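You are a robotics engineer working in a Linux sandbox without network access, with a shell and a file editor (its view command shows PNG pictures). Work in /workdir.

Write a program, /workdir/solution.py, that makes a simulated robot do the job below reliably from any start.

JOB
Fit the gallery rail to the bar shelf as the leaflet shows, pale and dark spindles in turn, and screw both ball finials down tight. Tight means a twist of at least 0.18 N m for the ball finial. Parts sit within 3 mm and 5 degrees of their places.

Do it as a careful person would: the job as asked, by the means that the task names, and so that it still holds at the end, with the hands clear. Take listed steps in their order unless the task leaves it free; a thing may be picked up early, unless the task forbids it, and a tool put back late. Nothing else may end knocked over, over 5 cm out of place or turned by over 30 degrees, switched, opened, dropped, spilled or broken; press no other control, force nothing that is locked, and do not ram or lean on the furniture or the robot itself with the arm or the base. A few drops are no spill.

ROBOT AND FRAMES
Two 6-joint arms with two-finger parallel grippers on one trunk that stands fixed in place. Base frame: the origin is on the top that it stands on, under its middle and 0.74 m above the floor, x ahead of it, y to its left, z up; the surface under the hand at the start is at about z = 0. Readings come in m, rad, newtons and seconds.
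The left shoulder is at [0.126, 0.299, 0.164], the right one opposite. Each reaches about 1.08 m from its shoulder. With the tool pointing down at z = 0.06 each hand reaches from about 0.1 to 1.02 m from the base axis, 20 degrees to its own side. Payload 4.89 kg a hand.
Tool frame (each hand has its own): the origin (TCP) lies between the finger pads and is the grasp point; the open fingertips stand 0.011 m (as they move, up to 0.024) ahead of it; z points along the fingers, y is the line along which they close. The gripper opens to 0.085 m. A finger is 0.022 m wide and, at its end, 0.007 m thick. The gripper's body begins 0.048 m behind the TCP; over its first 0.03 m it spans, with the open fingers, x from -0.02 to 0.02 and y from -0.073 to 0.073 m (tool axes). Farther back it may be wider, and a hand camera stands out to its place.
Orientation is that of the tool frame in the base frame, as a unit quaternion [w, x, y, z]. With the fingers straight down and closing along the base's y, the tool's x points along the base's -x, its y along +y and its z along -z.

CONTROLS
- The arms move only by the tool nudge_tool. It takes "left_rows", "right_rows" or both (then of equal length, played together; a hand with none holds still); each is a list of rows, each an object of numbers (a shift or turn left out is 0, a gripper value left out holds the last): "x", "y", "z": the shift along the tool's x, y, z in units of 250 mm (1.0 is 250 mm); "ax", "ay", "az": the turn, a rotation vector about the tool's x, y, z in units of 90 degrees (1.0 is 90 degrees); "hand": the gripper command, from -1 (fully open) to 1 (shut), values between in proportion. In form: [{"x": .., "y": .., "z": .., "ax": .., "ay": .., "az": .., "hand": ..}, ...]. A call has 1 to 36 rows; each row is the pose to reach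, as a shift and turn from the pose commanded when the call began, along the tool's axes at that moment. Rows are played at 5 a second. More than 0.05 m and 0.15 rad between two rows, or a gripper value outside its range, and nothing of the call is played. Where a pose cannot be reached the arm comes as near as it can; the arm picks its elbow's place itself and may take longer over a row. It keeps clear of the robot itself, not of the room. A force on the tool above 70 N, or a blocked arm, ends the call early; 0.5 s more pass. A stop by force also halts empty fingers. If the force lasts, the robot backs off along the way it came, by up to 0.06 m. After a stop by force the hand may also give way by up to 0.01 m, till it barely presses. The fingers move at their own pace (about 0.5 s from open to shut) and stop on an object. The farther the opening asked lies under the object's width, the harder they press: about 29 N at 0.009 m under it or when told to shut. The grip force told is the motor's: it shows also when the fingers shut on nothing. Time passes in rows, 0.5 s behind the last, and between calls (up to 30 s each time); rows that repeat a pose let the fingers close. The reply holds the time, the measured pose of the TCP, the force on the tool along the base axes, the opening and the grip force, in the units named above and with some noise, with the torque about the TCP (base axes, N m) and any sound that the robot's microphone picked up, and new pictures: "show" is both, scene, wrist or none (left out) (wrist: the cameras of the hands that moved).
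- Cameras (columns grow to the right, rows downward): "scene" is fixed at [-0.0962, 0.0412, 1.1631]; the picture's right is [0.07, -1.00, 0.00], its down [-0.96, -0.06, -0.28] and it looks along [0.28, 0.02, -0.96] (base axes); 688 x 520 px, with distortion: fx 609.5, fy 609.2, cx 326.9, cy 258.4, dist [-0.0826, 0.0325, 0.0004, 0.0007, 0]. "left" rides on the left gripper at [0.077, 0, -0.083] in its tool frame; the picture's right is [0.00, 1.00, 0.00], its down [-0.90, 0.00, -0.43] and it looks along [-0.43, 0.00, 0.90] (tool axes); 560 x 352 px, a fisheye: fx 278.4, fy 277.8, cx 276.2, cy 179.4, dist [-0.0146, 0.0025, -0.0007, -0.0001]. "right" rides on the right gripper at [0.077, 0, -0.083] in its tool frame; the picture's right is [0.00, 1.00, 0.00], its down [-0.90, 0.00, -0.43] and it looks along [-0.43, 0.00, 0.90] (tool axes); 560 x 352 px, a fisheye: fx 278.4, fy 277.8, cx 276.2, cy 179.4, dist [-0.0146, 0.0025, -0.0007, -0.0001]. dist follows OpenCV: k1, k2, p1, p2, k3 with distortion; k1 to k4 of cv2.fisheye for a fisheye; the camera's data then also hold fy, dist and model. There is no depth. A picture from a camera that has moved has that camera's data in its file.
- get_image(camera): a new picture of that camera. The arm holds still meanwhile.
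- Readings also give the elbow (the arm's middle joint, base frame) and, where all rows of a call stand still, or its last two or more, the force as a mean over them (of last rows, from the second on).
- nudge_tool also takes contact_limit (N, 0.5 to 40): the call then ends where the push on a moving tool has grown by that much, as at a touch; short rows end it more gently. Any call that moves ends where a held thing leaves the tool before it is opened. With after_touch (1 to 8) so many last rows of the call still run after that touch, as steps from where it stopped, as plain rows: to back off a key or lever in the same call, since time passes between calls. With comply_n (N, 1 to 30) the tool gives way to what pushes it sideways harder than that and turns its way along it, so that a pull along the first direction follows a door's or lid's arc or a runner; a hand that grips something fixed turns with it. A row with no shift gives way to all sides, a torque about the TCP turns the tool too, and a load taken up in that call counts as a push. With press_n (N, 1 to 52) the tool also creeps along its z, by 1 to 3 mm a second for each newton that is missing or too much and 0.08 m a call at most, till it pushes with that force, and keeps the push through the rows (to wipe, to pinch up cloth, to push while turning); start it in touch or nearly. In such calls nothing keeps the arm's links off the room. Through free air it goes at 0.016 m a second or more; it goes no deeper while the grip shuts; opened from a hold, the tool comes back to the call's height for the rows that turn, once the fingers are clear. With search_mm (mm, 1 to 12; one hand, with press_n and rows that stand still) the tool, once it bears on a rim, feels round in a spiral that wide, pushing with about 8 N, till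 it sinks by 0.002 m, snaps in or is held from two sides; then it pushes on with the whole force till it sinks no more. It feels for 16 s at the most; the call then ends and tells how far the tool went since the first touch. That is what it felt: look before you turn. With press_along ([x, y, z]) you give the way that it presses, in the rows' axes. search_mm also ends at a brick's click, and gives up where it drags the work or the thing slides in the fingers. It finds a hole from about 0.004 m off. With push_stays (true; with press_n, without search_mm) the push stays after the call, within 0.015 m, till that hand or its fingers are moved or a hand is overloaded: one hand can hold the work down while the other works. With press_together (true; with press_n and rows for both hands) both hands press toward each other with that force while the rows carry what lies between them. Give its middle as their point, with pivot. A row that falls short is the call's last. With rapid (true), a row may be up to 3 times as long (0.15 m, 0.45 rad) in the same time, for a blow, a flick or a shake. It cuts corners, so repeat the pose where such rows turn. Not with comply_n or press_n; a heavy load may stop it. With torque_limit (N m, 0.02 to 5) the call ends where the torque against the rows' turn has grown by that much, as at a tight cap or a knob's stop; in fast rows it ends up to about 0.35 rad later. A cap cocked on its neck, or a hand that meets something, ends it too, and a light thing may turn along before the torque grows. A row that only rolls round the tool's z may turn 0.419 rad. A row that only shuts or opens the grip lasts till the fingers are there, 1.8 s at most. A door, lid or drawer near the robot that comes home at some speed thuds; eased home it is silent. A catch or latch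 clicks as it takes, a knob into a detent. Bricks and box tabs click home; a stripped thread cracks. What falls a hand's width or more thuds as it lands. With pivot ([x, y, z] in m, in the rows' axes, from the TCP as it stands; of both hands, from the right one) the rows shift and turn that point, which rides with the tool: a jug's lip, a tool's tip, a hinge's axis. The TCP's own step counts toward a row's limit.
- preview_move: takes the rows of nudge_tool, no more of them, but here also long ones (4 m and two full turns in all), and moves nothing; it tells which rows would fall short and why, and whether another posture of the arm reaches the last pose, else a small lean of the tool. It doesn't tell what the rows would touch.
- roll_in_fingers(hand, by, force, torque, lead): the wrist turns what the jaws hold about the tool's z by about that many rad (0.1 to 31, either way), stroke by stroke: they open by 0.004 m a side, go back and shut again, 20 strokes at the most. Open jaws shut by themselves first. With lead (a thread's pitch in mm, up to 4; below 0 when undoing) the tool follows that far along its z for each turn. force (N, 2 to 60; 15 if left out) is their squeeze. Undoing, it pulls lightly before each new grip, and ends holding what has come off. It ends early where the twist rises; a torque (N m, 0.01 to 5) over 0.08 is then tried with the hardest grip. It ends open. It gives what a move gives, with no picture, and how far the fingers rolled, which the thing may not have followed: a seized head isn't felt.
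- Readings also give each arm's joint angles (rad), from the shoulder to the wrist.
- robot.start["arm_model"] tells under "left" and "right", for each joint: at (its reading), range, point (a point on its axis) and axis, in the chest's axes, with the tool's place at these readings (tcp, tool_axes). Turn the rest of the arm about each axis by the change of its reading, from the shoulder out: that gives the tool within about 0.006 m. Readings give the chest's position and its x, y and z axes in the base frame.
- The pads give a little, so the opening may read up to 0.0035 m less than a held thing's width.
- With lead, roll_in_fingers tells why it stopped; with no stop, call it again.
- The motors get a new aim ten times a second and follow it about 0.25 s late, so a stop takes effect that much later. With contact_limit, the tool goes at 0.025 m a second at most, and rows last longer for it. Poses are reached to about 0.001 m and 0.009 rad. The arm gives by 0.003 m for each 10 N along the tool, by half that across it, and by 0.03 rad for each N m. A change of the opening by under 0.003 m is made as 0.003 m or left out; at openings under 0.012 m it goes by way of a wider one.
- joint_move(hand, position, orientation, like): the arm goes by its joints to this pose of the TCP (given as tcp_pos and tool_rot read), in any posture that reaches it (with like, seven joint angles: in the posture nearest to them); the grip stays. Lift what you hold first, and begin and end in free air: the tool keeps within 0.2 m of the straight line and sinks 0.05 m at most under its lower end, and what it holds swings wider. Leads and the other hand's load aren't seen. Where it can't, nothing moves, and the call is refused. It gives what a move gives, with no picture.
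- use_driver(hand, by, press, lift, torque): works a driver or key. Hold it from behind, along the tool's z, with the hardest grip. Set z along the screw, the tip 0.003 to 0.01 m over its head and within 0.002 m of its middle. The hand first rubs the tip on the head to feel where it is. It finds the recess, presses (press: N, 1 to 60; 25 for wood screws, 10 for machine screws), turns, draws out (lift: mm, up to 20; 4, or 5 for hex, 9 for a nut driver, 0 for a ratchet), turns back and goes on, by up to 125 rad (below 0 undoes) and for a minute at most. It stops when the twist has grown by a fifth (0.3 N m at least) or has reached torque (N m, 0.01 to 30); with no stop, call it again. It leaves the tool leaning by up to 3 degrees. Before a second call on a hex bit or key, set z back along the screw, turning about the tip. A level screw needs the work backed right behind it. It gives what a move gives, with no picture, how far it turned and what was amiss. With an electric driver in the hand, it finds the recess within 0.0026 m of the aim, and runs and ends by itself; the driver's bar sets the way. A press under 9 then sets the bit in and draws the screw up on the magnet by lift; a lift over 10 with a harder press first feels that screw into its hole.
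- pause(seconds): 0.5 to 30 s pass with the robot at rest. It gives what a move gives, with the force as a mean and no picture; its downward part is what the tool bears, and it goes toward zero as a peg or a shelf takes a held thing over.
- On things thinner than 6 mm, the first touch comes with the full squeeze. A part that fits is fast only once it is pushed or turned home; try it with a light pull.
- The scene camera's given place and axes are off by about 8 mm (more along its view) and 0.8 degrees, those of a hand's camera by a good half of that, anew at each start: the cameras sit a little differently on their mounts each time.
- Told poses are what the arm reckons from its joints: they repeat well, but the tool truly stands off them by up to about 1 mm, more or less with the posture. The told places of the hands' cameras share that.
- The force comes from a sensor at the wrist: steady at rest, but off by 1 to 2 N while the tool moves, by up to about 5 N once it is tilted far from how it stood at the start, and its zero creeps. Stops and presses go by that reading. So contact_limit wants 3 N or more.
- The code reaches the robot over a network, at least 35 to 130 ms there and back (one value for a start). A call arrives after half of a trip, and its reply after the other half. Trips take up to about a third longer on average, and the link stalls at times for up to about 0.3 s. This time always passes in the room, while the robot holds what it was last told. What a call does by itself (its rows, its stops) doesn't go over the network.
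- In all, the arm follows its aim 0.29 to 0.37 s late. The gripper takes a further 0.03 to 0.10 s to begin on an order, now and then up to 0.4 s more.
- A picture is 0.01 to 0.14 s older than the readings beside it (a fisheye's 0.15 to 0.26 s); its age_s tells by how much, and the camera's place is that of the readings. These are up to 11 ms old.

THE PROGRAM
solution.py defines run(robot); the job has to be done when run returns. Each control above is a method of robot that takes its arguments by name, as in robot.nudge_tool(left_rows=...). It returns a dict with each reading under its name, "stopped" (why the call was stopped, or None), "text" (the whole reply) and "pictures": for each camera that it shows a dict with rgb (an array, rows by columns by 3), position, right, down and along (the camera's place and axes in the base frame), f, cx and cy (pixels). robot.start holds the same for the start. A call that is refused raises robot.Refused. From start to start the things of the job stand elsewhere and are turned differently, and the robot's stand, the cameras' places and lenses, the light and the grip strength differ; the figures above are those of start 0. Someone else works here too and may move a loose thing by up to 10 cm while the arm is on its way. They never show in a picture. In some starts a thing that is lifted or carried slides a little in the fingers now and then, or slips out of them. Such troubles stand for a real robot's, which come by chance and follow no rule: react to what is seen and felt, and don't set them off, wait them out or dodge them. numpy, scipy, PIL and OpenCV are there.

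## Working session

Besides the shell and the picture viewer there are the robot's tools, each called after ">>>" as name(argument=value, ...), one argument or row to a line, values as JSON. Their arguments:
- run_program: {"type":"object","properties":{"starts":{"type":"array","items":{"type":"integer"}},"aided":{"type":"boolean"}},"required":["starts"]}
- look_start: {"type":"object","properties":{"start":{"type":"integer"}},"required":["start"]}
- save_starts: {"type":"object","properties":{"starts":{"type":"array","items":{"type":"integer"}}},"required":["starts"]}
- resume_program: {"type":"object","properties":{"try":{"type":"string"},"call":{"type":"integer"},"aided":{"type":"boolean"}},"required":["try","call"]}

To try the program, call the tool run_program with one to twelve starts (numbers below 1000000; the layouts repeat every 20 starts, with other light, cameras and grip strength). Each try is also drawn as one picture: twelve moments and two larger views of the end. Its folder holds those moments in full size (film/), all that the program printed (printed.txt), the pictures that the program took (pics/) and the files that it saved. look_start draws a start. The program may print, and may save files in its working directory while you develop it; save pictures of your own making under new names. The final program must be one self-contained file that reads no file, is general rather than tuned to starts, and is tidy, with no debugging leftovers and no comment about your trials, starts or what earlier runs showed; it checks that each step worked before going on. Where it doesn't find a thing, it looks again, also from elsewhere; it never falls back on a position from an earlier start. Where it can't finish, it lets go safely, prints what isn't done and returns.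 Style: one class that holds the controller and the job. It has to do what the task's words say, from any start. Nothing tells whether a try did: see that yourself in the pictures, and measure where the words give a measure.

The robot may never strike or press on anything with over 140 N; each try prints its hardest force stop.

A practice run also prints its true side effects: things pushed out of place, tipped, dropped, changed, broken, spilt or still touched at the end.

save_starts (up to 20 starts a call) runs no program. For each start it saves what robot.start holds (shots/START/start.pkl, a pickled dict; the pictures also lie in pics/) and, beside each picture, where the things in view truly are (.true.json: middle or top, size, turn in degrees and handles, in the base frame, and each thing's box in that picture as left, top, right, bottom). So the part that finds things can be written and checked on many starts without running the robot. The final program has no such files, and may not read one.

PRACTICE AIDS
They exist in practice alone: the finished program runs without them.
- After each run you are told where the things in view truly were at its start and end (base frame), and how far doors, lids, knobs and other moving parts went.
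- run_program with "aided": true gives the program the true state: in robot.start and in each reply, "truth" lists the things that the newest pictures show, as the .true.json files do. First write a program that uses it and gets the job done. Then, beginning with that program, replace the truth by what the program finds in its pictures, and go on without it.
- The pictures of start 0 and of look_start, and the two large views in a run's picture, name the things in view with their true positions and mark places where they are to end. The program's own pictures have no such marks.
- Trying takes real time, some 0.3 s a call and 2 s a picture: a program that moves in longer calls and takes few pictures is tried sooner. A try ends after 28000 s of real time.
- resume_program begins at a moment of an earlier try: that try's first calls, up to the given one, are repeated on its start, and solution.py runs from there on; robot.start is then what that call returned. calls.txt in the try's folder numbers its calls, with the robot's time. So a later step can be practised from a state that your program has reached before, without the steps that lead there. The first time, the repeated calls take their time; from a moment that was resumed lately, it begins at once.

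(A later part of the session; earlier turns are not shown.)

```bash
cd /workdir; cat src/30_shelf.py src/40_find.py
```

```text
    # ------------------------------------------------------------ the shelf

    @staticmethod
    def on_shelf(shelf, along, across=0.0, up=0.0):
        """A point given from the middle hole: along the row, across it toward the shelf's body, and up."""
        return shelf.place + np.stack(np.broadcast_arrays(along, across, up), -1) @ shelf.axes.T

    def shelf_body(self):
        return part_at(SHELF, self.on_shelf(self.shelf, 0, SHELF.half[1] - HOLE_INSET, -SHELF.half[2]), self.shelf.axes)

    def seated(self, seat):
        return part_at(seat.kind, self.on_shelf(self.shelf, seat.along, 0, seat.up), self.shelf.axes)

    def spot_shelf(self, view):
        """The shelf is the row of seven holes that has a broad field of the same wood on one side."""
        best = None
        spots = dark_spots(view, level_grid((0.0, 0.5), (-0.32, 0.42), SHELF_TOP, 0.001), 0.008)
        for (middle, along), side in product(rows_of_holes(spots, 7), (1, -1)):
            shelf = Item(place=middle, axes=frame(Z, side * along))
            wood = np.median(patches(view, self.on_shelf(shelf, (np.arange(6) - 2.5) * PITCH))[0], 0)
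            field, seen = patches(view, self.on_shelf(shelf, *np.mgrid[-0.17:0.171:0.02, 0.02:0.121:0.02]))
            alike = np.mean(np.abs(np.log((field[seen] + 10) / (wood + 10))).max(-1) < 0.25)
            if alike > (best[0] if best else 0.7):
                best = (alike, shelf)

    def calibrate(self, hand, views, shelf):
        """Fits the camera's mount and the shelf's pose together to the holes in these views; tells how well they fit."""
        rim = np.tile(ring(1, 16), (7, 1))
        holes = np.repeat((np.arange(7) - 3) * PITCH, 16)[:, None] * X
        offset, axes = self.told_mount[hand]

        def mount(p):
            return offset + p[:3], axes @ turn(p[3:6])

        def outline(p, view):
            turned = turn(p[9] * Z) @ shelf.axes
            points = shelf.place + p[6:9] + (holes + (HOLE_RADIUS + p[10]) * rim) @ turned.T
            return self.mount_view(view, mount(p)), points, rim @ turned.T, 1.0

        spread = np.array([0.004] * 3 + [0.01] * 3 + [0.01, 0.01, 0.001, 0.03, 0.0005])
        # The holes are first paired by their middles, which works from farther off than their rims do.
        pairs = []
        for view in views:
            grid = self.on_shelf(shelf, *np.mgrid[-0.15:0.15:0.001, -0.025:0.025:0.001])
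            spots = dark_spots(self.mount_view(view, self.told_mount[hand]), grid, 0.008)
            number = np.round((spots - shelf.place) @ shelf.axes[:, 0] / PITCH).astype(int)
            pairs.append((np.clip(number + 3, 0, 6), project(view, spots)))

        def misses(scaled):
            outlines = (outline(scaled * spread, view) for view in views)
            return np.concatenate([(project(view, points.reshape(7, -1, 3).mean(1))[numbers] - pixels).ravel()
                                   for (view, points, *_), (numbers, pixels) in zip(outlines, pairs)] + [scaled])

        rough = least_squares(misses, np.zeros(len(spread)), loss='soft_l1').x * spread
        p, share = fit_outline(views, outline, spread, (2, 1.5, 1.5), darker_inside, rough)
        self.mount[hand] = mount(p)
        shelf.place, shelf.axes = shelf.place + p[6:9], turn(p[9] * Z) @ shelf.axes
        between = self.on_shelf(shelf, *np.mgrid[-0.15:0.151:0.01, 0.015:0.061:0.015])
        colours = [rgb[seen] for rgb, seen in (patches(self.mount_view(view), between) for view in views)]
        self.wood[hand] = np.median(np.vstack(colours), 0)
        self.note('calibrated', hand, share, p * 1000, shelf.place)
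        return share

    def get_to_know_shelf(self, hand):
        """Finds the empty shelf, and learns from it where this hand's camera sits and how it sees the wood."""
        s = SIDE[hand]
        for x, y in ((0.24, 0.05), (0.3, 0.12), (0.2, -0.03), (0.36, 0.03)):
            views = self.look(hand, np.array([x - 0.03, y, SHELF_TOP]), np.array([x, y, 0.42]), [X, -X])
            shelf = views and self.spot_shelf(views[0])
            if shelf:
                for eye, down in (([0.03, 0, 0.21], X), ([0.06, -0.08 * s, 0.21], s * Y),
                                  ([0.14, 0, 0.2], -X), ([0.04, 0.1 * s, 0.21], -s * Y)):
                    views += self.look(hand, shelf.place, shelf.place + eye, [down])
                if len(views) > 3 and self.calibrate(hand, views, shelf) > 0.85:
                    self.shelf, self.shelf_level[hand] = shelf, shelf.place[2]
                    return
        raise Setback('the shelf was not found')

    def capped(self):
        return any(seat.filled for seat in self.seats if seat.kind is RAIL)

    def fit_shelf(self, views, guess, hidden_by=()):
        """Measures the shelf anew by its top's edges and the row of holes, from a guess. Tells whether they fit."""
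        long, short = np.arange(-0.18, 0.181, 0.008), np.arange(-0.01, 0.121, 0.005)
        edges = [(long, -HOLE_INSET, Y), (long, 2 * SHELF.half[1] - HOLE_INSET, -Y),
                 (-SHELF.half[0], short, X), (SHELF.half[0], short, -X)]
        edges = [(np.column_stack(np.broadcast_arrays(along, across, 0)), inward) for along, across, inward in edges]
        rim = np.tile(ring(1, 16), (7, 1))
        holes = np.repeat(np.arange(-3, 4) * PITCH, 16)[:, None] * X + (HOLE_RADIUS - 0.0003) * rim
        points = np.vstack([line for line, _ in edges] + [holes + RAIL_TOP * self.capped() * Z])
        toward_wood = np.vstack([np.tile(inward, (len(line), 1)) for line, inward in edges] + [rim])
        level = np.append(guess.place[:2], self.shelf_level[views[0].hand])

        def placed(p):
            return Item(place=level + np.append(p[:2], 0), axes=turn(p[2] * Z) @ guess.axes)

        before, self.shelf = self.shelf, placed(np.zeros(3))
        weights, at = {}, self.on_shelf(self.shelf, *points.T)
        for view in views:
            # Where a side of the shelf shows as a narrow strip, its lower edge would be taken for the upper one.
            sight = unit(at - view.eye)
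            side = (sight * (toward_wood @ guess.axes.T)).sum(1) * 2 * SHELF.half[2] / np.linalg.norm(at - view.eye, axis=1)
            weights[view] = (side < 0) | (side * view.focus[0] > 12) | (np.arange(len(at)) >= len(at) - len(holes))
            for part in self.known()[1:] + list(hidden_by):
                top = part.middle[2] + lowest(part.kind, -part.axes)
                weights[view] &= (inside_part(part, view.eye, sight) < -0.003) | (at[:, 2] > top - 0.002)

        def outline(p, view):
            return view, self.on_shelf(placed(p), *points.T), toward_wood @ placed(p).axes.T, weights[view]

        p, share = fit_outline(views, outline, np.array([0.005, 0.005, 0.03]), (6, 3, 1.5, 1.5), darker_inside)
        self.shelf = placed(p) if share > 0.65 else before
        self.note('shelf', round(share, 2), (placed(p).place - before.place) * 1000, round(p[2] / DEG, 2))
        return share > 0.65

    def spot_moved_shelf(self, views):
        """The shelf's rough pose by its outline alone, turned as little as may be from how it stood."""
        body = self.shelf_body()
        grid = level_grid((-0.25, 0.25), (-0.35, 0.35), 0, 0.003) + body.middle + SHELF.half[2] * Z
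        yaws = turn_of(body.axes)[2] + np.arange(-40, 41, 1.5) * DEG
        _, place, axes = best_patch(self.agreed(views, 'wood', grid)[0], grid, outlined(SHELF.half), yaws)
        return Item(place=place - (SHELF.half[1] - HOLE_INSET) * axes[:, 1], axes=axes)

    def measure_shelf(self, hand, along=0.0):
        """Pictures the shelf from over its body, so that what stands on it shows against the bench behind."""
        for across, up in ((0.1, 0.2), (0.05, 0.32), (0.14, 0.28)):
            views = self.look(hand, self.on_shelf(self.shelf, along, 0, 0.03),
                              self.on_shelf(self.shelf, along / 2, across, up), [X, -X])
            if views and (self.fit_shelf(views, self.shelf) or self.fit_shelf(views, self.spot_moved_shelf(views))):
                return views
        raise Setback('the shelf could not be measured')

    def match_at(self, seat, views):
        """How well the pictures show a seat's part in its seat. A finial may still stand proud: that is noted."""
        part, matches = self.seated(seat), {}
        for proud in np.arange(-0.002, 0.0081, 0.001) if seat.kind is FINIAL else (0,):
            raised = part_at(part.kind, part.middle + proud * Z, part.axes)
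            matches[proud] = match(raised, [evidence(view, raised, 0.006, 0.001, self.known(seat)) for view in views])
        seat.proud = max(matches, key=matches.get)
        return matches[seat.proud]

    def check_seats(self, hand, seat):
        """Looks whether this seat holds its part, and whether the spindles that could be knocked out are still there."""
        views = self.measure_shelf(hand, seat.along)
        for other in self.seats:
            if other is seat or (other.filled and not self.capped() and other.kind in (PALE, DARK)):
                found = self.match_at(other, views)
                self.note('  seat', other.kind.name, round(other.along, 3), round(found, 2), other.proud)
                if found < (0.4 if other is seat else 0.1):
                    closer = self.look_round(hand, self.seated(other).middle, 0.18, 3, other)
                    found = self.match_at(other, closer + views) - 0.2
                    self.note('  closer', round(found + 0.2, 2))
                other.filled = found > 0.1
                other.done = other.filled and (other.done or other.kind is not FINIAL)

    # ------------------------------------------------------------ finding the parts

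    @staticmethod
    def agreed(views, material, grid, known=(), blur=0.0):
        """How much the views together show a material at these points, and how many of them see each point."""
        total, count = np.zeros((2,) + grid.shape[:-1])
        for view in views:
            pixels, share = project(view, grid), view.shares[material]
            if blur:
                share = cv2.GaussianBlur(share, (0, 0), blur * view.focus[0] / view.eye[2])
            seen = sample(view.free, pixels) > 0.99
            for part in known:
                if part.kind.material == material:
                    seen[seen] = inside_part(part, view.eye, unit(grid[seen] - view.eye)) < -0.002
            total, count = total + sample(share, pixels) * seen, count + seen
        return total / np.maximum(count, 1), count

    def detect_turned(self, kind, views, centre, radius, count):
        """Adds up to so many turned parts of a kind, within a square round a point, to the loose parts; tells if any."""
        grid = np.stack([level_grid((-radius, radius), (-radius, radius), z, 0.004)
                         for z in (0.01, 0.022, 0.035, 0.048, 0.06)]) + centre * [1, 1, 0]
        share, seen = self.agreed(views, kind.material, grid, self.known(), 0.003)
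        narrow = [cv2.morphologyEx(layer, cv2.MORPH_TOPHAT, np.ones((11, 11))) for layer in share]
        score = narrow * seen / (seen + 0.3) * (seen >= 2)
        level, score = score.argmax(0), cv2.GaussianBlur(score.max(0), (0, 0), 1)
        peaks = np.argwhere((score > 0.35) & (score == cv2.dilate(score, np.ones((7, 7)))))
        peaks = [grid[level[i, j], i, j] for i, j in sorted(peaks, key=lambda at: -score[tuple(at)])]
        solids = [self.leaflet] + self.mast + list(self.bases.values())
        tries, wanted = count + 8, count
        for near in peaks:
            taken = solids + [solid_of(part) for part in self.known() if part.kind is kind]
            if count and tries and all(distance_to(solid, near) > 0.006 for solid in taken):
                tries -= 1
                count -= self.take_in(self.fit_turned(kind, near, views))
        return count < wanted

    def detect_rail(self, views, centre, radius):
        best = []
        for z in (0.02, 0.045, 0.115):
            grid = level_grid((-radius - 0.15, radius + 0.15), (-radius - 0.15, radius + 0.15), z, 0.004) + centre * [1, 1, 0]
            wood = self.agreed(views, 'wood', grid, self.known())[0]
            best.append(best_patch(wood, grid, outlined(RAIL.half), np.arange(0, 180, 2.5) * DEG))
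        score, place, axes = max(best, key=lambda patch: patch[0])
        if score > 0.25:
            guesses = [part_at(RAIL, place + up * Z, axes @ turn(roll * DEG * X))
                       for roll in (-45, 0, 45, 90) for up in (-0.012, -0.006, 0, 0.008)]
            self.take_in(fit_part(guesses, views, self.known()))

    def fit_turned(self, kind, near, views):
        fits = [fit_part(guesses(kind, near), views, self.known()) for guesses in (standing, any_way_round)]
        return max(fits, key=lambda part: part.match * self.rests(part))

    def rests(self, part):
        """Whether a part is at a height at which something could bear it."""
        bottom = part.middle[2] - lowest(part.kind, part.axes)
        over_shelf = distance_to(solid_of(self.shelf_body()), part.middle * [1, 1, 0]) < 0.01
        return -0.006 < bottom < (0.028 if not over_shelf else 0.13 if part.kind is RAIL else 0.045)

    def take_in(self, part, least=0.47):
        """Accepts a fitted part as a loose one, if it matches the pictures so well and rests on something."""
        good = part.match > least and self.rests(part)
        self.note('  found' if good else '  rejected', self.describe(part))
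        if good:
            self.loose.append(part)
        return good

    def missing(self, kind):
        return (sum(seat.kind is kind and not seat.filled for seat in self.seats)
                - sum(part.kind is kind for part in self.loose + [self.load[hand] for hand in SIDE if self.load[hand]]))

    def survey(self, hand, centre, radius, eyes, earlier=()):
        """Pictures a stretch of the bench and finds afresh what lies in it. Returns the pictures."""
        centre = np.append(centre, 0.02)
        views = [*earlier, *(view for eye in eyes for view in self.look(hand, centre, np.array(eye), [X, -X]))]
        if len(views) < 2:
            return views
        self.loose = [part for part in self.loose if np.abs(part.middle - centre)[:2].max() > radius - 0.03]
        if self.missing(RAIL):
            self.detect_rail(views, centre, radius)
        for kind in (PALE, POST, FINIAL, DARK):
            # Each part that is found makes those behind it easier to tell apart.
            while self.missing(kind) and self.detect_turned(kind, views, centre, radius, self.missing(kind)):
                continue
        self.map_clutter(views, centre, radius)
        return views

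    def find_leaflet(self, hand):
        """The leaflet stands like a roof on the bench: its front board leans back from where the paper begins."""
        def front_edge(along, back):
            paper = (np.abs(along) < 0.21) & (back > 0) & (back < 0.03)
            return 2.0 * paper - ((np.abs(along) < 0.228) & (np.abs(back) < 0.03))

        grid = level_grid((0.3, 0.65), (-0.7, 0.1), 0, 0.004)
        for eye in ([0.3, -0.18, 0.42], [0.33, -0.08, 0.45]):
            views = self.look(hand, np.array([0.43, -0.27, 0]), np.array(eye), [X, -X])
            score, place, axes = best_patch(self.agreed(views, 'grey', grid)[0], grid, front_edge,
                                            np.arange(-120, -59, 1.5) * DEG)
            self.note('leaflet', score, place, turn_of(axes)[2] / DEG)
            if score > 0.4:
                leaning = axes @ turn(-LEAFLET_LEAN * X)
                self.leaflet = box(place + leaning @ [0, 0.08, 0.143], leaning, [0.44, 0.172, 0.3])
                return

    def map_clutter(self, views, centre, radius):
        """Notes points on the low things that the fingers should keep off: boards, rests, the block and the duster."""
        def layer(material, z):
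            grid = level_grid((-radius, radius), (-radius, radius), z, 0.004) + centre * [1, 1, 0]
            share = self.agreed(views, material, grid)[0]
            filled = cv2.morphologyEx(np.uint8(share > 0.7), cv2.MORPH_OPEN, np.ones((3, 3))) > 0
            return Item(grid=grid, share=share, filled=filled, blur=share * (1 - share))

        # A grey thing is as high as the level at which the pictures agree best on its outline.
        low, high = layer('grey', 0.006), layer('grey', 0.02)
        things = cv2.connectedComponents(np.uint8(low.share + high.share > 0.3))[1]
        high.filled &= np.bincount(things.ravel(), (low.blur - 1.15 * high.blur).ravel())[things] > 0
        layers = [low, high] + [layer('cloth', z) for z in (0.006, 0.014, 0.022, 0.03)]
        farther = self.clutter.data[np.abs(self.clutter.data - centre)[:, :2].max(1) > radius]
        self.clutter = cKDTree(np.vstack([farther] + [level.grid[level.filled] for level in layers]))

    def find(self, kind):
        """The loose parts of a kind; the bench is searched, stretch by stretch, if none is known."""
        for _ in range(len(STRETCHES) + 1):
            parts = [part for part in self.loose if part.kind is kind]
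            if parts:
                return parts
            self.survey(*STRETCHES[self.stretch])
            self.stretch = (self.stretch + 1) % len(STRETCHES)
        raise Setback(f'no loose {kind.name} was found')

    def inspect(self, hand, part):
        """Measures a loose part from close by, as it lies now."""
        kind = part.kind
        views = self.look_round(hand, part.middle, 0.22 if kind is RAIL else 0.15, 3, part)
        self.loose.remove(part)
        if len(views) > 1:
            fresh = fit_part([part], views, self.known())
            if kind is not RAIL and (fresh.match < 0.6 or tilt_of(fresh.axes) > 0):
                fresh = max(fresh, self.fit_turned(kind, part.middle, views), key=lambda fit: fit.match)
            if self.take_in(fresh, 0.38 if np.linalg.norm(fresh.middle - part.middle) < 0.008 else 0.47):
                self.map_clutter(views, fresh.middle, 0.07)
                return fresh
        self.look_near(hand, part.middle)
        raise Setback(f'the {kind.name} was not where it had been')

    def look_near(self, hand, place, earlier=()):
        """Surveys the bench round a place."""
        x, y, s = *place[:2], SIDE[hand]
        eyes = [(x, y, 0.33), (x + 0.1, y + 0.1 * s, 0.3), (x - 0.06, y + 0.12 * s, 0.3)]
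        self.survey(hand, (x, y), 0.18, eyes, earlier)
```

```bash
cd /workdir; cat src/50_move.py
```

```text
    # ------------------------------------------------------------ planning a part's move

    def way_in(self, hand, options, opening, but, rise=None):
        """The handiest clear way straight in to one of these (part's pose, hold): from so far above, or to pick it."""
        ways = []
        for part, hold in options:
            place, axes = tool_for(part, hold)
            if axes[2, 2] < -0.47:
                top = 0 if rise else max(part.middle[2] + lowest(part.kind, -part.axes) + 0.022, 0.07)
                back = rise * Z if rise else -0.03 * axes[:, 2] + Z * max(top - place[2] + 0.006 * axes[2, 2], 0)
                ways.append(Item(part=part, hold=hold, place=place, axes=axes, back=back, opening=opening))
        if not ways:
            return None
        places, axes, backs = (np.array([getattr(way, name) for way in ways]) for name in ('place', 'axes', 'back'))
        lines, reached = self.postures(hand, places[:, None] + backs[:, None] * np.array([[1], [0.5], [0.2], [0]]), axes[:, None])
        rooms = np.full(len(ways), -1.0)
        rooms[reached.all(1)] = self.clearance(hand, np.vstack([lines[:0, 0], *lines[reached.all(1)]]), opening, but).reshape(-1, 4).min(1)
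        balls = np.vstack(hand_balls(opening))
        for way, line, room in zip(ways, lines, rooms):
            way.above, way.cost = line[0], np.inf
            if room > 0:
                gap = (self.clutter.query(way.place + balls[:, :3] @ way.axes.T, distance_upper_bound=0.05)[0]
                       - balls[:, 3]).min()
                failed = sum(np.linalg.norm(place - way.place) < 0.012 and abs(axes[:, 1] @ way.axes[:, 1]) > 0.93
                             and axes[:, 2] @ way.axes[:, 2] > 0.98 for place, axes in self.blocked)
                way.cost = (slant_cost(way.axes) + 0.4 * max(way.axes[2, 0], 0) + 2 * abs(way.axes[2, 1])
                            + max(1 - room / 0.01, 0) + 250 * max(0.005 - gap, 0) + 1.2 * (gap < -0.001) + 3 * failed
                            + 2 * max(line[-1, 2] - 2.2, 0) + 0.04 * self.effort(hand, way.above))
        best = min(ways, key=lambda way: way.cost)
        return best if best.cost < np.inf else None

    def way_to(self, hand, hold, goals, seat=None):
        """The way in to one of these poses for a part that is held so: in its seat, or on the bench."""
        options = [(spun, hold) for goal in goals for spun in spins_of(goal)]
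        return self.way_in(hand, options, hold.kind.width + 0.01, seat, hold.kind.rise if seat else 0.07)

    def ways_to_take(self, hand, part, leans):
        """The best way to pick a part with each of these leans, the handiest first."""
        shape, ways = graspable(part), []
        grips = shape.kind.grips if tilt_of(shape.axes) > 45 * DEG else shape.kind.grips[:1]
        # Where room is short, the fingers open less, and take the part nearer their tips or at another place.
        manners = [(0.018, 0, 0), (0.01, 0, 0.3), (0.01, 0.5, 0.8), (0.01, 0.8, 1.2)]
        for lean in np.array(sorted({sign * lean for lean in leans for sign in (-1, 1)})) * DEG:
            steep = [spun for spun in spins_of(shape) if spun.axes[2] @ [np.sin(lean), 0, np.cos(lean)] > 0.47]
            for grip in grips:
                found = []
                for spare, shallow, penalty in manners:
                    if all(way.cost > 1 + slant_cost(way.axes) for way in found):
                        options = [(spun, pinched(spun, lean, grip, shallow)) for spun in steep]
                        way = self.way_in(hand, options, shape.kind.width + spare, part)
                        if way:
                            way.cost, way.fits = way.cost + penalty + 0.3 * (grip != grips[0]), grip == grips[0]
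                            found.append(way)
                ways += sorted(found, key=lambda way: way.cost)[:1]
                if any(way.cost < 2 for way in found):
                    break
        return sorted(ways, key=lambda way: way.cost)

    def best_move(self, hand, takes, goal, seat=None):
        """The best of these ways to take a part that lets the hand bring it to a pose, or None."""
        best = None
        for take in takes:
            onward = (best is None or take.cost < best.cost) and self.way_to(hand, take.hold, [goal], seat)
            if onward and (best is None or take.cost + onward.cost < best.cost):
                best = Item(hand=hand, take=take, goal=goal, seat=seat, cost=take.cost + onward.cost)
        return best

    def free_spots(self, kind, but=None):
        """A few places on the bench ahead of the shelf, best first, with room for a part and the hand."""
        if kind.name == RAIL.name:
            spots, reach = level_grid((0.4, 0.57), (0.15, 0.38), 0.01, 0.02), np.arange(-0.2, 0.21, 0.02)
        else:
            spots, reach = level_grid((0.32, 0.53), (-0.1, 0.25), 0.01, 0.02), np.zeros(1)
        spots = spots.reshape(-1, 3)
        points = spots[:, None] + reach[:, None] * Y
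        room = np.min([distance_to(solid, points) for solid in self.obstacles(but)]
                      + [self.clutter.query(points)[0] + 0.01], (0, 2))
        merit = np.minimum(room, 0.12) - 0.1 * np.linalg.norm(spots - OPEN_BENCH, axis=1)
        chosen = []
        for i in np.argsort(-merit):
            if len(chosen) < 3 and room[i] > 0.04 and all(np.linalg.norm(spots[i] - spot) > 0.05 for spot in chosen):
                chosen.append(spots[i])
        return chosen

    def next_move(self, hands, part, seat, stops=2):
        """The first move of the best plan that takes a part to its seat, with at most so many stops on the bench.

        A post or finial goes on its stud only from standing, and the rail only from lying flat.
        """
        kind, shape = part.kind, graspable(part)
        level = shape.kind is kind and abs(part.axes[2, 1]) < 0.1 and part.axes[2, 2] > 0.985
        leans = (0, 12, 25) if kind is RAIL or level else (0, 12, 25, 35, 45, 55, 70, 90, 110, 125, 140)
        takes = {hand: self.ways_to_take(hand, part, leans) for hand in hands}
        good = {hand: [take for take in takes[hand] if take.cost < POOR_WAY] for hand in hands}
        takes, moves = good if any(good.values()) else takes, []

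        def consider(move, later=0.0):
            if move:
                move.cost += later + 0.3 * (move.hand != self.hand)
                moves.append(move)

        if level or kind in (PALE, DARK):
            for hand in hands:
                consider(self.best_move(hand, [take for take in takes[hand] if take.fits], self.seated(seat), seat))
        for how in range(1, stops + 1):
            goals = [goal for spot in self.free_spots(kind, part) for goal in resting(shape.kind, spot, how)]
            for goal, hand in product(goals, hands):
                least = min((move.cost for move in moves), default=np.inf)
                if takes[hand] and least > takes[hand][0].cost + 1.7 * how + 0.5 * len(moves):
                    move = self.best_move(hand, takes[hand], goal)
                    if move and kind is RAIL:
                        consider(move, 1)
                    elif move and move.cost + how < least:
                        following = self.next_move(SIDE, goal, seat, how - 1)
                        consider(following and move, following and 1 + following.cost)
        return min(moves, key=lambda move: move.cost, default=None)

    # ------------------------------------------------------------ picking and setting down

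    def holds(self, hand):
        return self.load[hand] is not None and self.width(hand) > 0.005

    def keep_hold(self, hand):
        if not self.holds(hand):
            raise Setback('the part slipped from the fingers')

    def go_to(self, hand, way, opening=None):
        if not self.travel(hand, way.above, 2, opening):
            self.blocked.append((way.place, way.axes))
            return False
        return True

    def descend(self, hand, height, step, limit, **options):
        """Goes straight down, to this height or to a touch. Tells how far above that height it ended."""
        drop = self.pose(hand)[0][2] - height
        if drop > 0:
            self.shift(hand, np.linspace(0, -drop, int(drop / step) + 2)[1:, None] * Z, contact_limit=limit, **options)
        return self.pose(hand)[0][2] - height

    def rise(self, hand, by):
        return self.shift(hand, np.linspace(0, by, int(by / 0.012) + 2)[1:, None] * Z)

    def reach_in(self, hand, way):
        """Brings the open fingers round a part, and backs out again if they meet something."""
        self.slide(hand, way.place, step=0.005, contact_limit=5)
        short = np.linalg.norm(self.pose(hand)[0] - way.place)
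        if short > 0.0035:
            self.blocked.append((way.place, way.axes))
            self.slide(hand, way.place + way.back, step=0.012)
            raise Setback(f'the fingers stopped {short * 1000:.0f} mm short of the {way.part.kind.name}')
        if self.force(hand)[2] > 3:
            self.rise(hand, 0.001)

    def pick(self, hand, part, way):
        kind = way.part.kind
        if not self.go_to(hand, way, way.opening):
            raise Setback(f'the hand did not get to the {kind.name}')
        still = match(part, [evidence(self.shoot(hand), part, 0.006, 0.001, self.known(part))])
        self.note('  still', round(still, 2))
        if still < 0.2:
            self.loose.remove(part)
            self.look_near(hand, part.middle)
            raise Setback(f'the {kind.name} has been moved')
        self.reach_in(hand, way)
        self.grip(hand, 0.0)
        self.note('  gripped', self.width(hand), self.force(hand), (self.pose(hand)[0] - way.place) * 1000)
        if not -0.0045 < self.width(hand) - kind.width < 0.005:
            self.blocked.append((way.place, way.axes))
            if self.width(hand) < 0.003:
                self.loose.remove(part)
            self.grip(hand, way.opening)
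            self.slide(hand, way.place + way.back, step=0.012)
            raise Setback(f'the fingers did not close on the {kind.name}')
        hold = hold_of(way.part, *self.pose(hand))
        self.load[hand] = part_at(kind, hold.middle * [1, 0, 1], way.hold.axes)
        self.opening[hand] = self.width(hand)
        self.loose.remove(part)
        self.rise(hand, max(0.07 - part.middle[2] + lowest(part.kind, part.axes), 0.035))
        self.keep_hold(hand)

    def let_go(self, hand, rise):
        self.grip(hand, self.load[hand].kind.width + 0.01)
        self.load[hand] = None
        self.rise(hand, rise)

    def set_down(self, hand, goals):
        """Sets the held part on the bench in one of these poses. Tells whether there was a way to."""
        for _ in range(3):
            way = self.way_to(hand, self.load[hand], goals)
            if way and self.go_to(hand, way):
                self.keep_hold(hand)
                self.descend(hand, way.place[2] + 0.012, 0.005, 4)
                self.descend(hand, way.place[2] - 0.006, 0.002, 3)
                self.keep_hold(hand)
                self.note('  set down', (self.pose(hand)[0] - way.place) * 1000, self.force(hand))
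                part = carried(self.load[hand], *self.pose(hand))
                if part.kind is RAIL_ON_EDGE:
                    self.tip_over(hand, part)
                else:
                    self.let_go(hand, 0.07)
                    self.loose.append(part)
                return True
        return False

    def tip_over(self, hand, rail):
        """Lets go of the rail as it leans on its edge, so that it settles on its broad face."""
        self.grip(hand, rail.kind.width + 0.006)
        self.load[hand] = None
        place, axes = self.aim[hand]
        self.slide(hand, place - 0.03 * axes[:, 2], step=0.004)
        self.rise(hand, 0.05)
        along = unit(rail.axes[:, 0] * [1, 1, 0])
        self.loose.append(part_at(RAIL, np.append(rail.middle[:2], 0.007) + 0.007 * unit(rail.axes[:, 2] * [1, 1, 0]), frame(Z, along)))

    def put_aside(self, hand):
        """Sets down what the hand holds, as gently as the grip allows."""
        kind = self.load[hand].kind
        for rest in (1, 2, 3):
            for spot in self.free_spots(kind):
                goals = resting(kind, spot, rest)
                if goals and self.set_down(hand, goals):
                    return
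        raise Setback(f'there is no room to set down the {kind.name}')

    def pushes(self, part):
        """Level shifts that would give a part more room without running it into anything, the best first."""
        solids = [solid for solid in self.obstacles(part) + self.mast + list(self.bases.values())
                  if solid.centre[2] + np.abs(solid.axes[2]) @ solid.half + solid.radius > part.middle[2]]
        higher = self.clutter.data[:, 2] > part.middle[2] - lowest(part.kind, part.axes) + 0.003
        # A long part is pushed straight on its end or well on its side; otherwise the fingers would glance off.
        balls, ways = balls_of(part), ring(1, 24)
        ways = ways[(np.abs(ways[:, 1]) < 0.1) | (np.abs(ways[:, 1]) > 0.7) | (part.kind is FINIAL)]
        shifts = np.vstack([0.045 * ways, 0.09 * ways]) @ frame(Z, balls[-1, :3] - balls[0, :3] + 1e-6 * X).T
        tracks = balls[:, :3] + (shifts[:, None] * np.linspace(0, 1, 7)[:, None])[:, :, None]
        room = np.min([distance_to(solid, tracks) for solid in solids]
                      + [cKDTree(self.clutter.data[higher, :2]).query(tracks[..., :2])[0]], (0, 3))
        merit = np.minimum(room[:, -1], 0.06) - 0.3 * np.linalg.norm(part.middle + shifts - OPEN_BENCH, axis=1)
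        clear = room.min(1) > np.minimum(room[:, 0], balls[0, 3]) - 0.002
        return shifts[clear][np.argsort(-merit[clear])]

    def way_behind(self, hand, part, shift):
        """The way in for the shut fingertips behind a part, from where they can push or rake it by this shift."""
        ahead, aside, balls = unit(shift), unit(np.cross(Z, shift)), balls_of(part)
        offsets = balls[:, :3] - part.middle
        tools = [(frame(turn(lean) @ -Z, x), np.linalg.norm(lean)) for x in (ahead, aside, -ahead, -aside)
                 for lean in np.vstack([np.zeros(3), ring(20 * DEG, 4), ring(40 * DEG, 8)]) @ frame(Z, ahead).T]
        for side in (0, -0.005, 0.005, -0.011, 0.011, -0.018, 0.018):
            if abs(side) < np.abs(offsets @ aside).max() + 0.006:
                rear = (balls[:, 3] - offsets @ ahead)[np.abs(offsets @ aside - side) < 0.02].max()
                options = []
                for (axes, lean), gap in product(tools, (0.009, 0.014)):
                    tip = part.middle - (rear + gap) * ahead + side * aside + (0.008 * lean - 0.002) * Z
                    options.append((part, hold_of(part, tip - finger_reach(0) * axes[:, 2], axes)))
                way = self.way_in(hand, options, 0.0, None)
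                stops = [part_at(part.kind, part.middle + share * shift, part.axes) for share in (0.3, 0.6, 1)]
                if way and way.cost < POOR_WAY and all(self.way_in(hand, [(at, way.hold)], 0.0, part) for at in stops):
                    return way
        return None

    def sweep_clear(self, part):
        """Moves a part toward more room with the shut fingertips. Tells whether there was a way to."""
        options = []
        for shift, hand in product(self.pushes(part), (self.hand, OTHER[self.hand])):
            way = len(options) < 8 and self.way_behind(hand, part, shift)
            if way:
                options.append((way.cost + 0.12 * len(options), hand, shift, way))
        for _, hand, shift, way in sorted(options, key=lambda option: option[0]):
            if self.go_to(hand, way):
                self.note('sweep', hand, shift * 1000, round(way.cost, 1), way.axes[:, 2] * 100)
                self.grip(hand, 0.0)
                self.reach_in(hand, way)
                self.slide(hand, way.place + shift, step=0.003, contact_limit=4)
                part.middle = part.middle + (self.pose(hand)[0] - way.place) * [1, 1, 0] - 0.005 * unit(shift)
                self.slide(hand, self.pose(hand)[0] + way.back, step=0.012)
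                return True
        return False
```

```bash
cd /workdir; cat src/60_fit.py
```

```text
    # ------------------------------------------------------------ fitting the parts

    def held(self, hand):
        return carried(self.load[hand], *self.pose(hand))

    def bring_over(self, hand, seat):
        """Carries the held part to above its seat, and measures the shelf from there."""
        for _ in range(5):
            way = self.way_to(hand, self.load[hand], [self.seated(seat)], seat)
            if way is None:
                break
            arrived = self.go_to(hand, way)
            self.keep_hold(hand)
            if arrived:
                view = self.shoot(hand)
                if self.fit_shelf([view], self.shelf, [self.held(hand)]):
                    return view
                self.measure_shelf(hand, seat.along)
        raise Setback(f'the {seat.kind.name} could not be brought to its seat')

    def off_seat(self, hand, seat):
        """How far the held part's foot is from where it is to end."""
        part, goal = self.held(hand), self.seated(seat)
        return part.middle - goal.middle - lowest(seat.kind, goal.axes) * (part.axes[:, 2] - Z)

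    def line_up(self, hand, seat, above, aside=np.zeros(3)):
        """Holds the part square and so far above its seat, as exactly as the arm's whole millimetres allow."""
        for _ in range(3):
            part, goal = self.held(hand), self.seated(seat)
            swing = np.cross(part.axes[:, 2], Z)
            if seat.kind is RAIL:
                swing = swing + np.cross(part.axes[:, 0], goal.axes[:, 0]) * np.sign(part.axes[:, 0] @ goal.axes[:, 0]) * Z
            swing = np.round(swing / (0.5 * DEG)) * 0.5 * DEG * (np.abs(swing).max() > (0.3 if seat.kind is RAIL else 1.2) * DEG)
            place, axes = self.pose(hand)
            foot = part.middle - lowest(seat.kind, goal.axes) * part.axes[:, 2]
            shift = np.round(above * Z + aside - self.off_seat(hand, seat) + (foot - place) - turn(swing) @ (foot - place), 3)
            if not swing.any() and not shift[:2].any() and abs(shift[2]) < 0.002:
                break
            place, axes = self.aim[hand]
            poses = self.straight(hand, place + shift, turn(swing) @ axes, 0.01)
            self.play(hand, poses + poses[-1:])
            self.keep_hold(hand)
        self.note('  lined up', (self.off_seat(hand, seat) - aside) * 1000, round(tilt_of(self.held(hand).axes) / DEG, 1))

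    def sink(self, hand, seat, left, step, limit, **options):
        """Lowers the held part till so much is left to its seat, or till it meets something. Tells what is left."""
        self.descend(hand, self.pose(hand)[0][2] - self.off_seat(hand, seat)[2] + left, step, limit, **options)
        self.keep_hold(hand)
        self.note('  sank', self.off_seat(hand, seat) * 1000, self.force(hand))
        return self.off_seat(hand, seat)[2]

    def feel_in(self, hand, seat, force, radius):
        """Feels round for the opening with the held part pressed down. Tells what is left to its seat."""
        down = self.aim[hand][1].T @ -Z
        self.play(hand, [self.aim[hand]] * 5, press_n=force, search_mm=radius, press_along=list(map(float, down)))
        self.keep_hold(hand)
        self.note('  felt', self.off_seat(hand, seat) * 1000, self.force(hand), self.said())
        return self.off_seat(hand, seat)[2]

    def seat_spindle(self, hand, seat):
        """Touches the shelf beside the hole, then tries the likeliest points one by one till the tenon goes in.

        A spindle can only have slid or swung between the pads, so the search is long that way and narrow across.
        """
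        self.line_up(hand, seat, 0.032, 0.012 * self.shelf.axes[:, 1])
        left = self.sink(hand, seat, 0.003, 0.002, 3)
        if left < 0.0045:
            raise Setback('the spindle did not touch the shelf')
        self.load[hand].middle += (TENON - left) * self.pose(hand)[1][2]
        if left > TENON + 0.011:
            raise Setback('the spindle has slid to the tips of the fingers')
        self.line_up(hand, seat, TENON + 0.003)
        origin, axes = self.aim[hand]
        off = self.off_seat(hand, seat)
        holes, hops = (level_grid((-0.008, 0.0081), (-0.008, 0.0081), 0, step).reshape(-1, 3) for step in (0.0004, 0.001))
        across, along = holes @ axes[:, 1], holes @ np.cross(axes[:, 1], Z)
        belief = (1 + (across / 0.0012) ** 2) ** -2.5 / (1 + (along / 0.0012) ** 2)
        catches = 0.85 * soft(0.0008 - np.linalg.norm((hops + off)[:, None, :2] - holes[:, :2], axis=-1), 0.0004)
        level = TENON
        for _ in range(30):
            best = np.argmax(catches @ belief)
            belief *= 1 - catches[best]
            over, down = origin + hops[best], origin + hops[best] - np.round(off[2] - level + 0.003, 3) * Z
            places = [np.append(self.aim[hand][0][:2], origin[2]), over, over, (over + down) / 2, down, down]
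            self.play(hand, [(place, axes) for place in places])
            self.aim[hand] = (down, axes)
            self.note('  hop', (hops[best] + off)[:2] * 1000, self.off_seat(hand, seat) * 1000, self.force(hand))
            # A tenon that has dipped a little is on the hole's rim.
            if 0.0007 < level - self.off_seat(hand, seat)[2] < 0.002:
                self.shift(hand, [-0.001 * Z] * 3)
                self.note('   rim', self.off_seat(hand, seat) * 1000, self.force(hand))
            self.keep_hold(hand)
            if level - self.off_seat(hand, seat)[2] >= 0.002:
                self.aim[hand] = self.pose(hand)
                if level - self.sink(hand, seat, level - TENON - 0.002, 0.001, 5) > 0.005:
                    return
            level = self.off_seat(hand, seat)[2]
        raise Setback('the spindle did not find its hole')

    def seat_post(self, hand, seat):
        """The post may catch on the stud's tip, and again where the thread ends."""
        self.line_up(hand, seat, 0.107)
        left = self.sink(hand, seat, 0.062, 0.003, 4)
        for radius in (4, 2, 7, 2):
            if left > 0.066:
                self.feel_in(hand, seat, 10, radius if left > 0.079 else 2)
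                left = self.sink(hand, seat, 0.062, 0.002, 6)
        for _ in range(3):
            if 0.003 < left < 0.066:
                left = self.sink(hand, seat, -0.001, 0.004, 10, comply_n=2)
        if left > 0.03:
            raise Setback('the post did not go over its stud')

    def seat_finial(self, hand, seat):
        """Sets the finial on the stud's tip, where it sinks till its thread meets the stud's."""
        self.line_up(hand, seat, 0.028)
        left = self.sink(hand, seat, 0.002, 0.002, 3)
        for radius in (3, 6):
            if left > 0.008:
                before, left = left, self.feel_in(hand, seat, 8, radius)
                if before - left > 0.003:
                    return
        if not 0.003 < left < 0.0095:
            raise Setback('the finial did not go onto its stud')

    def measure_held_rail(self, hand, view):
        """Measures how the rail sits in the fingers by the holes that the camera sees."""
        rail, rim = self.held(hand), np.tile(ring(1, 16), (9, 1))
        holes = np.repeat(np.arange(-4, 5) * PITCH, 16)[:, None] * X + RAIL.half[2] * Z

        def moved(p):
            return part_at(RAIL, rail.middle + rail.axes @ p[:3], rail.axes @ turn(np.append(0, p[3:5])))

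        def outline(p, view, wider=0.0):
            part = moved(p)
            return view, part.middle + (holes + (HOLE_RADIUS + p[5] + wider) * rim) @ part.axes.T, rim @ part.axes.T, 1.0

        def contrast(p):
            (inner, _), (outer, seen) = (patches(view, outline(p, view, wider)[1]) for wider in (-0.001, 0.0015))
            return np.sum(seen * np.clip((outer - inner)[:, 0] / (outer[:, 0] + 10), -0.2, 0.3))

        guesses = [np.array([along, 0, up, pitch * DEG, 0, 0]) for along, up, pitch in
                   product(np.arange(-0.012, 0.0121, 0.0015), (-0.005, -0.0025, 0, 0.002), np.arange(-9, 9.1, 1.5))]
        spread = np.array([0.01, 0.001, 0.003, 0.1, 0.02, 0.0004])
        p, share = fit_outline([view], outline, spread, (5, 3, 2, 2), darker_inside, max(guesses, key=contrast))
        self.note('  rail in hand', p * [1000, 1000, 1000, 1 / DEG, 1 / DEG, 1000], round(share, 2))
        if share < 0.35:
            raise Setback('the rail could not be measured in the fingers')
        self.load[hand] = hold_of(moved(p), view.place, view.tool)

    def seat_rail(self, hand, seat, view):
        """The rail goes over the studs first, and then over the seven tenons at once."""
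        self.measure_held_rail(hand, view)
        for _ in range(4):
            self.line_up(hand, seat, 0.04)
            left = self.sink(hand, seat, -0.001, 0.002, 5)
            for _ in range(3):
                if left > 0.003:
                    left = self.feel_in(hand, seat, 10, 2)
                    self.measure_held_rail(hand, self.shoot(hand))
                    left = self.off_seat(hand, seat)[2]
            if left < 0.003:
                return
            self.rise(hand, 0.04 - left)
            view = self.shoot(hand)
            self.fit_shelf([view], self.shelf, [self.held(hand)])
            self.measure_held_rail(hand, view)
        raise Setback('the rail did not go over the spindles')

    def tighten(self, seat):
        """Takes the ball from straight above and turns it down its thread till it is tight."""
        ball = self.seated(seat)
        ball.middle += max(seat.proud, 0) * Z
        hold = pinched(ball, 0.0, FINIAL.grips[0])
        ways = {hand: self.way_in(hand, [(spun, hold) for spun in spins_of(ball)], FINIAL.width + 0.016, seat) for hand in SIDE}
        hand = min(SIDE, key=lambda hand: ways[hand].cost + 0.3 * (hand != self.hand) if ways[hand] else np.inf)
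        way = ways[hand]
        if not way or not self.go_to(hand, way, way.opening):
            raise Setback('no hand got to the finial')
        if not self.fit_shelf([self.shoot(hand)], self.shelf):
            self.measure_shelf(hand, seat.along)
            raise Setback('the shelf has been moved')
        self.shift(hand, [np.round(self.seated(seat).middle - self.pose(hand)[0], 3) * [1, 1, 0]] * 2)
        if self.descend(hand, way.place[2], 0.005, 5) > 0.003:
            raise Setback('the fingers did not get round the finial')
        stops = 0
        # A weak grip may slip on the ball before the twist has reached the first of these.
        for twist in [TIGHT] * 5 + [JUST_TIGHT] * 2:
            stops = stops + 1 if 'torque asked for' in self.roll(hand, 0.5 if stops else 2, twist) else 0
            if stops == 2 or self.pose(hand)[0][2] < way.place[2] - seat.proud - 0.003:
                break
        self.rise(hand, 0.05)
        self.check_seats(hand, seat)
        if stops < 2 or seat.proud > 0.0025:
            raise Setback('the finial did not come down tight')
        seat.done = seat.filled

    def roll(self, hand, turns, twist):
        """Turns the finial on by so many turns at the most. Returns why it stopped."""
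        stopped = self.call('roll_in_fingers', hand=hand, by=2 * np.pi * turns, lead=1.0, torque=twist)['stopped']
        self.aim[hand] = self.pose(hand)
        self.note('  rolled', self.pose(hand)[0] * 1000, self.said())
        return stopped or ''

    # ------------------------------------------------------------ the job

    def move_on(self, seat):
        """Makes one move with a part toward its seat."""
        part = min(self.find(seat.kind), key=lambda part: (
            -round(part.axes[2, 2], 1) - 2 * (part is self.set_aside), np.linalg.norm(part.middle - self.seated(seat).middle)))
        move = self.next_move(SIDE, part, seat)
        hand = move.hand if move else 'left' if part.middle[1] < 0.05 else 'right'
        part = self.inspect(hand, part)
        for hands in ([hand], SIDE):
            move = self.next_move(hands, part, seat)
            if move and move.take.cost < POOR_WAY:
                break
        else:
            if self.sweep_clear(part):
                return
        if move is None:
            raise Setback(f'no way was found to take the {seat.kind.name}')
        hand = move.hand
        self.note('move', hand, self.describe_move(move))
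        self.pick(hand, part, move.take)
        if move.seat is None:
            if not self.set_down(hand, [move.goal]):
                raise Setback(f'the {seat.kind.name} could not be set down')
            self.set_aside = self.loose[-1]
            return
        view = self.bring_over(hand, seat)
        if seat.kind is RAIL:
            self.seat_rail(hand, seat, view)
        else:
            {POST: self.seat_post, FINIAL: self.seat_finial}.get(seat.kind, self.seat_spindle)(hand, seat)
        self.let_go(hand, 0.05)
        seat.filled = True
        self.check_seats(hand, seat)
        if not seat.filled:
            self.look_near(hand, self.seated(seat).middle)

    def get_clear(self, hand):
        """Raises the hand, and sets down what it still holds."""
        if self.load[hand] and not self.holds(hand):
            self.let_go(hand, 0.0)
        height = self.pose(hand)[0][2]
        if height < 0.22:
            self.rise(hand, min(0.22 - height, 0.12))
        if self.holds(hand):
            self.put_aside(hand)
        self.load[hand] = None

    def recover(self, seat):
        """After a setback: gets the hand clear and empty, and looks where a part that slipped has got to."""
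        hand, count = self.hand, len(self.loose)
        part = self.load[hand] and self.held(hand)
        self.get_clear(hand)
        if part and len(self.loose) == count:
            self.check_seats(hand, seat)
            if not seat.filled:
                self.look_near(hand, part.middle)

    def get_ready(self):
        self.raise_arms()
        self.get_to_know_shelf('left')
        self.find_leaflet('left')
        self.survey(*STRETCHES[0])
        self.get_to_know_shelf('right')
        views = self.survey(*STRETCHES[1])
        spindles = [part for part in self.loose if part.kind in (PALE, DARK)]
        if spindles and (self.missing(PALE) or self.missing(DARK) or any(tilt_of(part.axes) for part in spindles)):
            self.look_near('right', np.mean([part.middle for part in spindles], 0), views)
        self.unseen, self.stretch = [], 2
        # The right end comes first: a finial on the left one is in the way of the left arm's shoulder.
        for seat in self.seats:
            seat.along *= np.sign(self.shelf.axes[1, 0])

    def work(self):
        """Takes the first step that is not done, again and again, till all are done or one has had its tries."""
        trouble = None
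        while seat := next((seat for seat in self.seats if not seat.done), None):
            seat.tries += 1
            if seat.tries > 14:
                raise Setback(trouble or f'the {seat.kind.name} did not stay in its seat')
            self.note('STEP', seat.kind.name, round(seat.along, 3), seat.tries)
            try:
                if trouble:
                    self.recover(seat)
                trouble = None
                if not seat.filled:
                    self.move_on(seat)
                elif not seat.done:
                    self.tighten(seat)
            except Setback as setback:
                trouble = str(setback)
                self.note('SETBACK', trouble)

    def withdraw(self):
        """Leaves both hands empty and out of the way. What cannot be put aside is let down where it is."""
        try:
            self.get_clear(self.hand)
            self.park(self.hand)
        except Setback as setback:
            print(f'The hand stays over the bench: {setback}.')
            if self.holds(self.hand):
                self.descend(self.hand, 0.02, 0.005, 4)
                self.let_go(self.hand, 0.12)

    def do_job(self):
        try:
            self.get_ready()
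            self.work()
        except Setback as setback:
            left = ', '.join(seat.kind.name for seat in self.seats if not seat.done)
            print(f'Stopped: {setback}. Not done: {left}.')
        self.withdraw()
```

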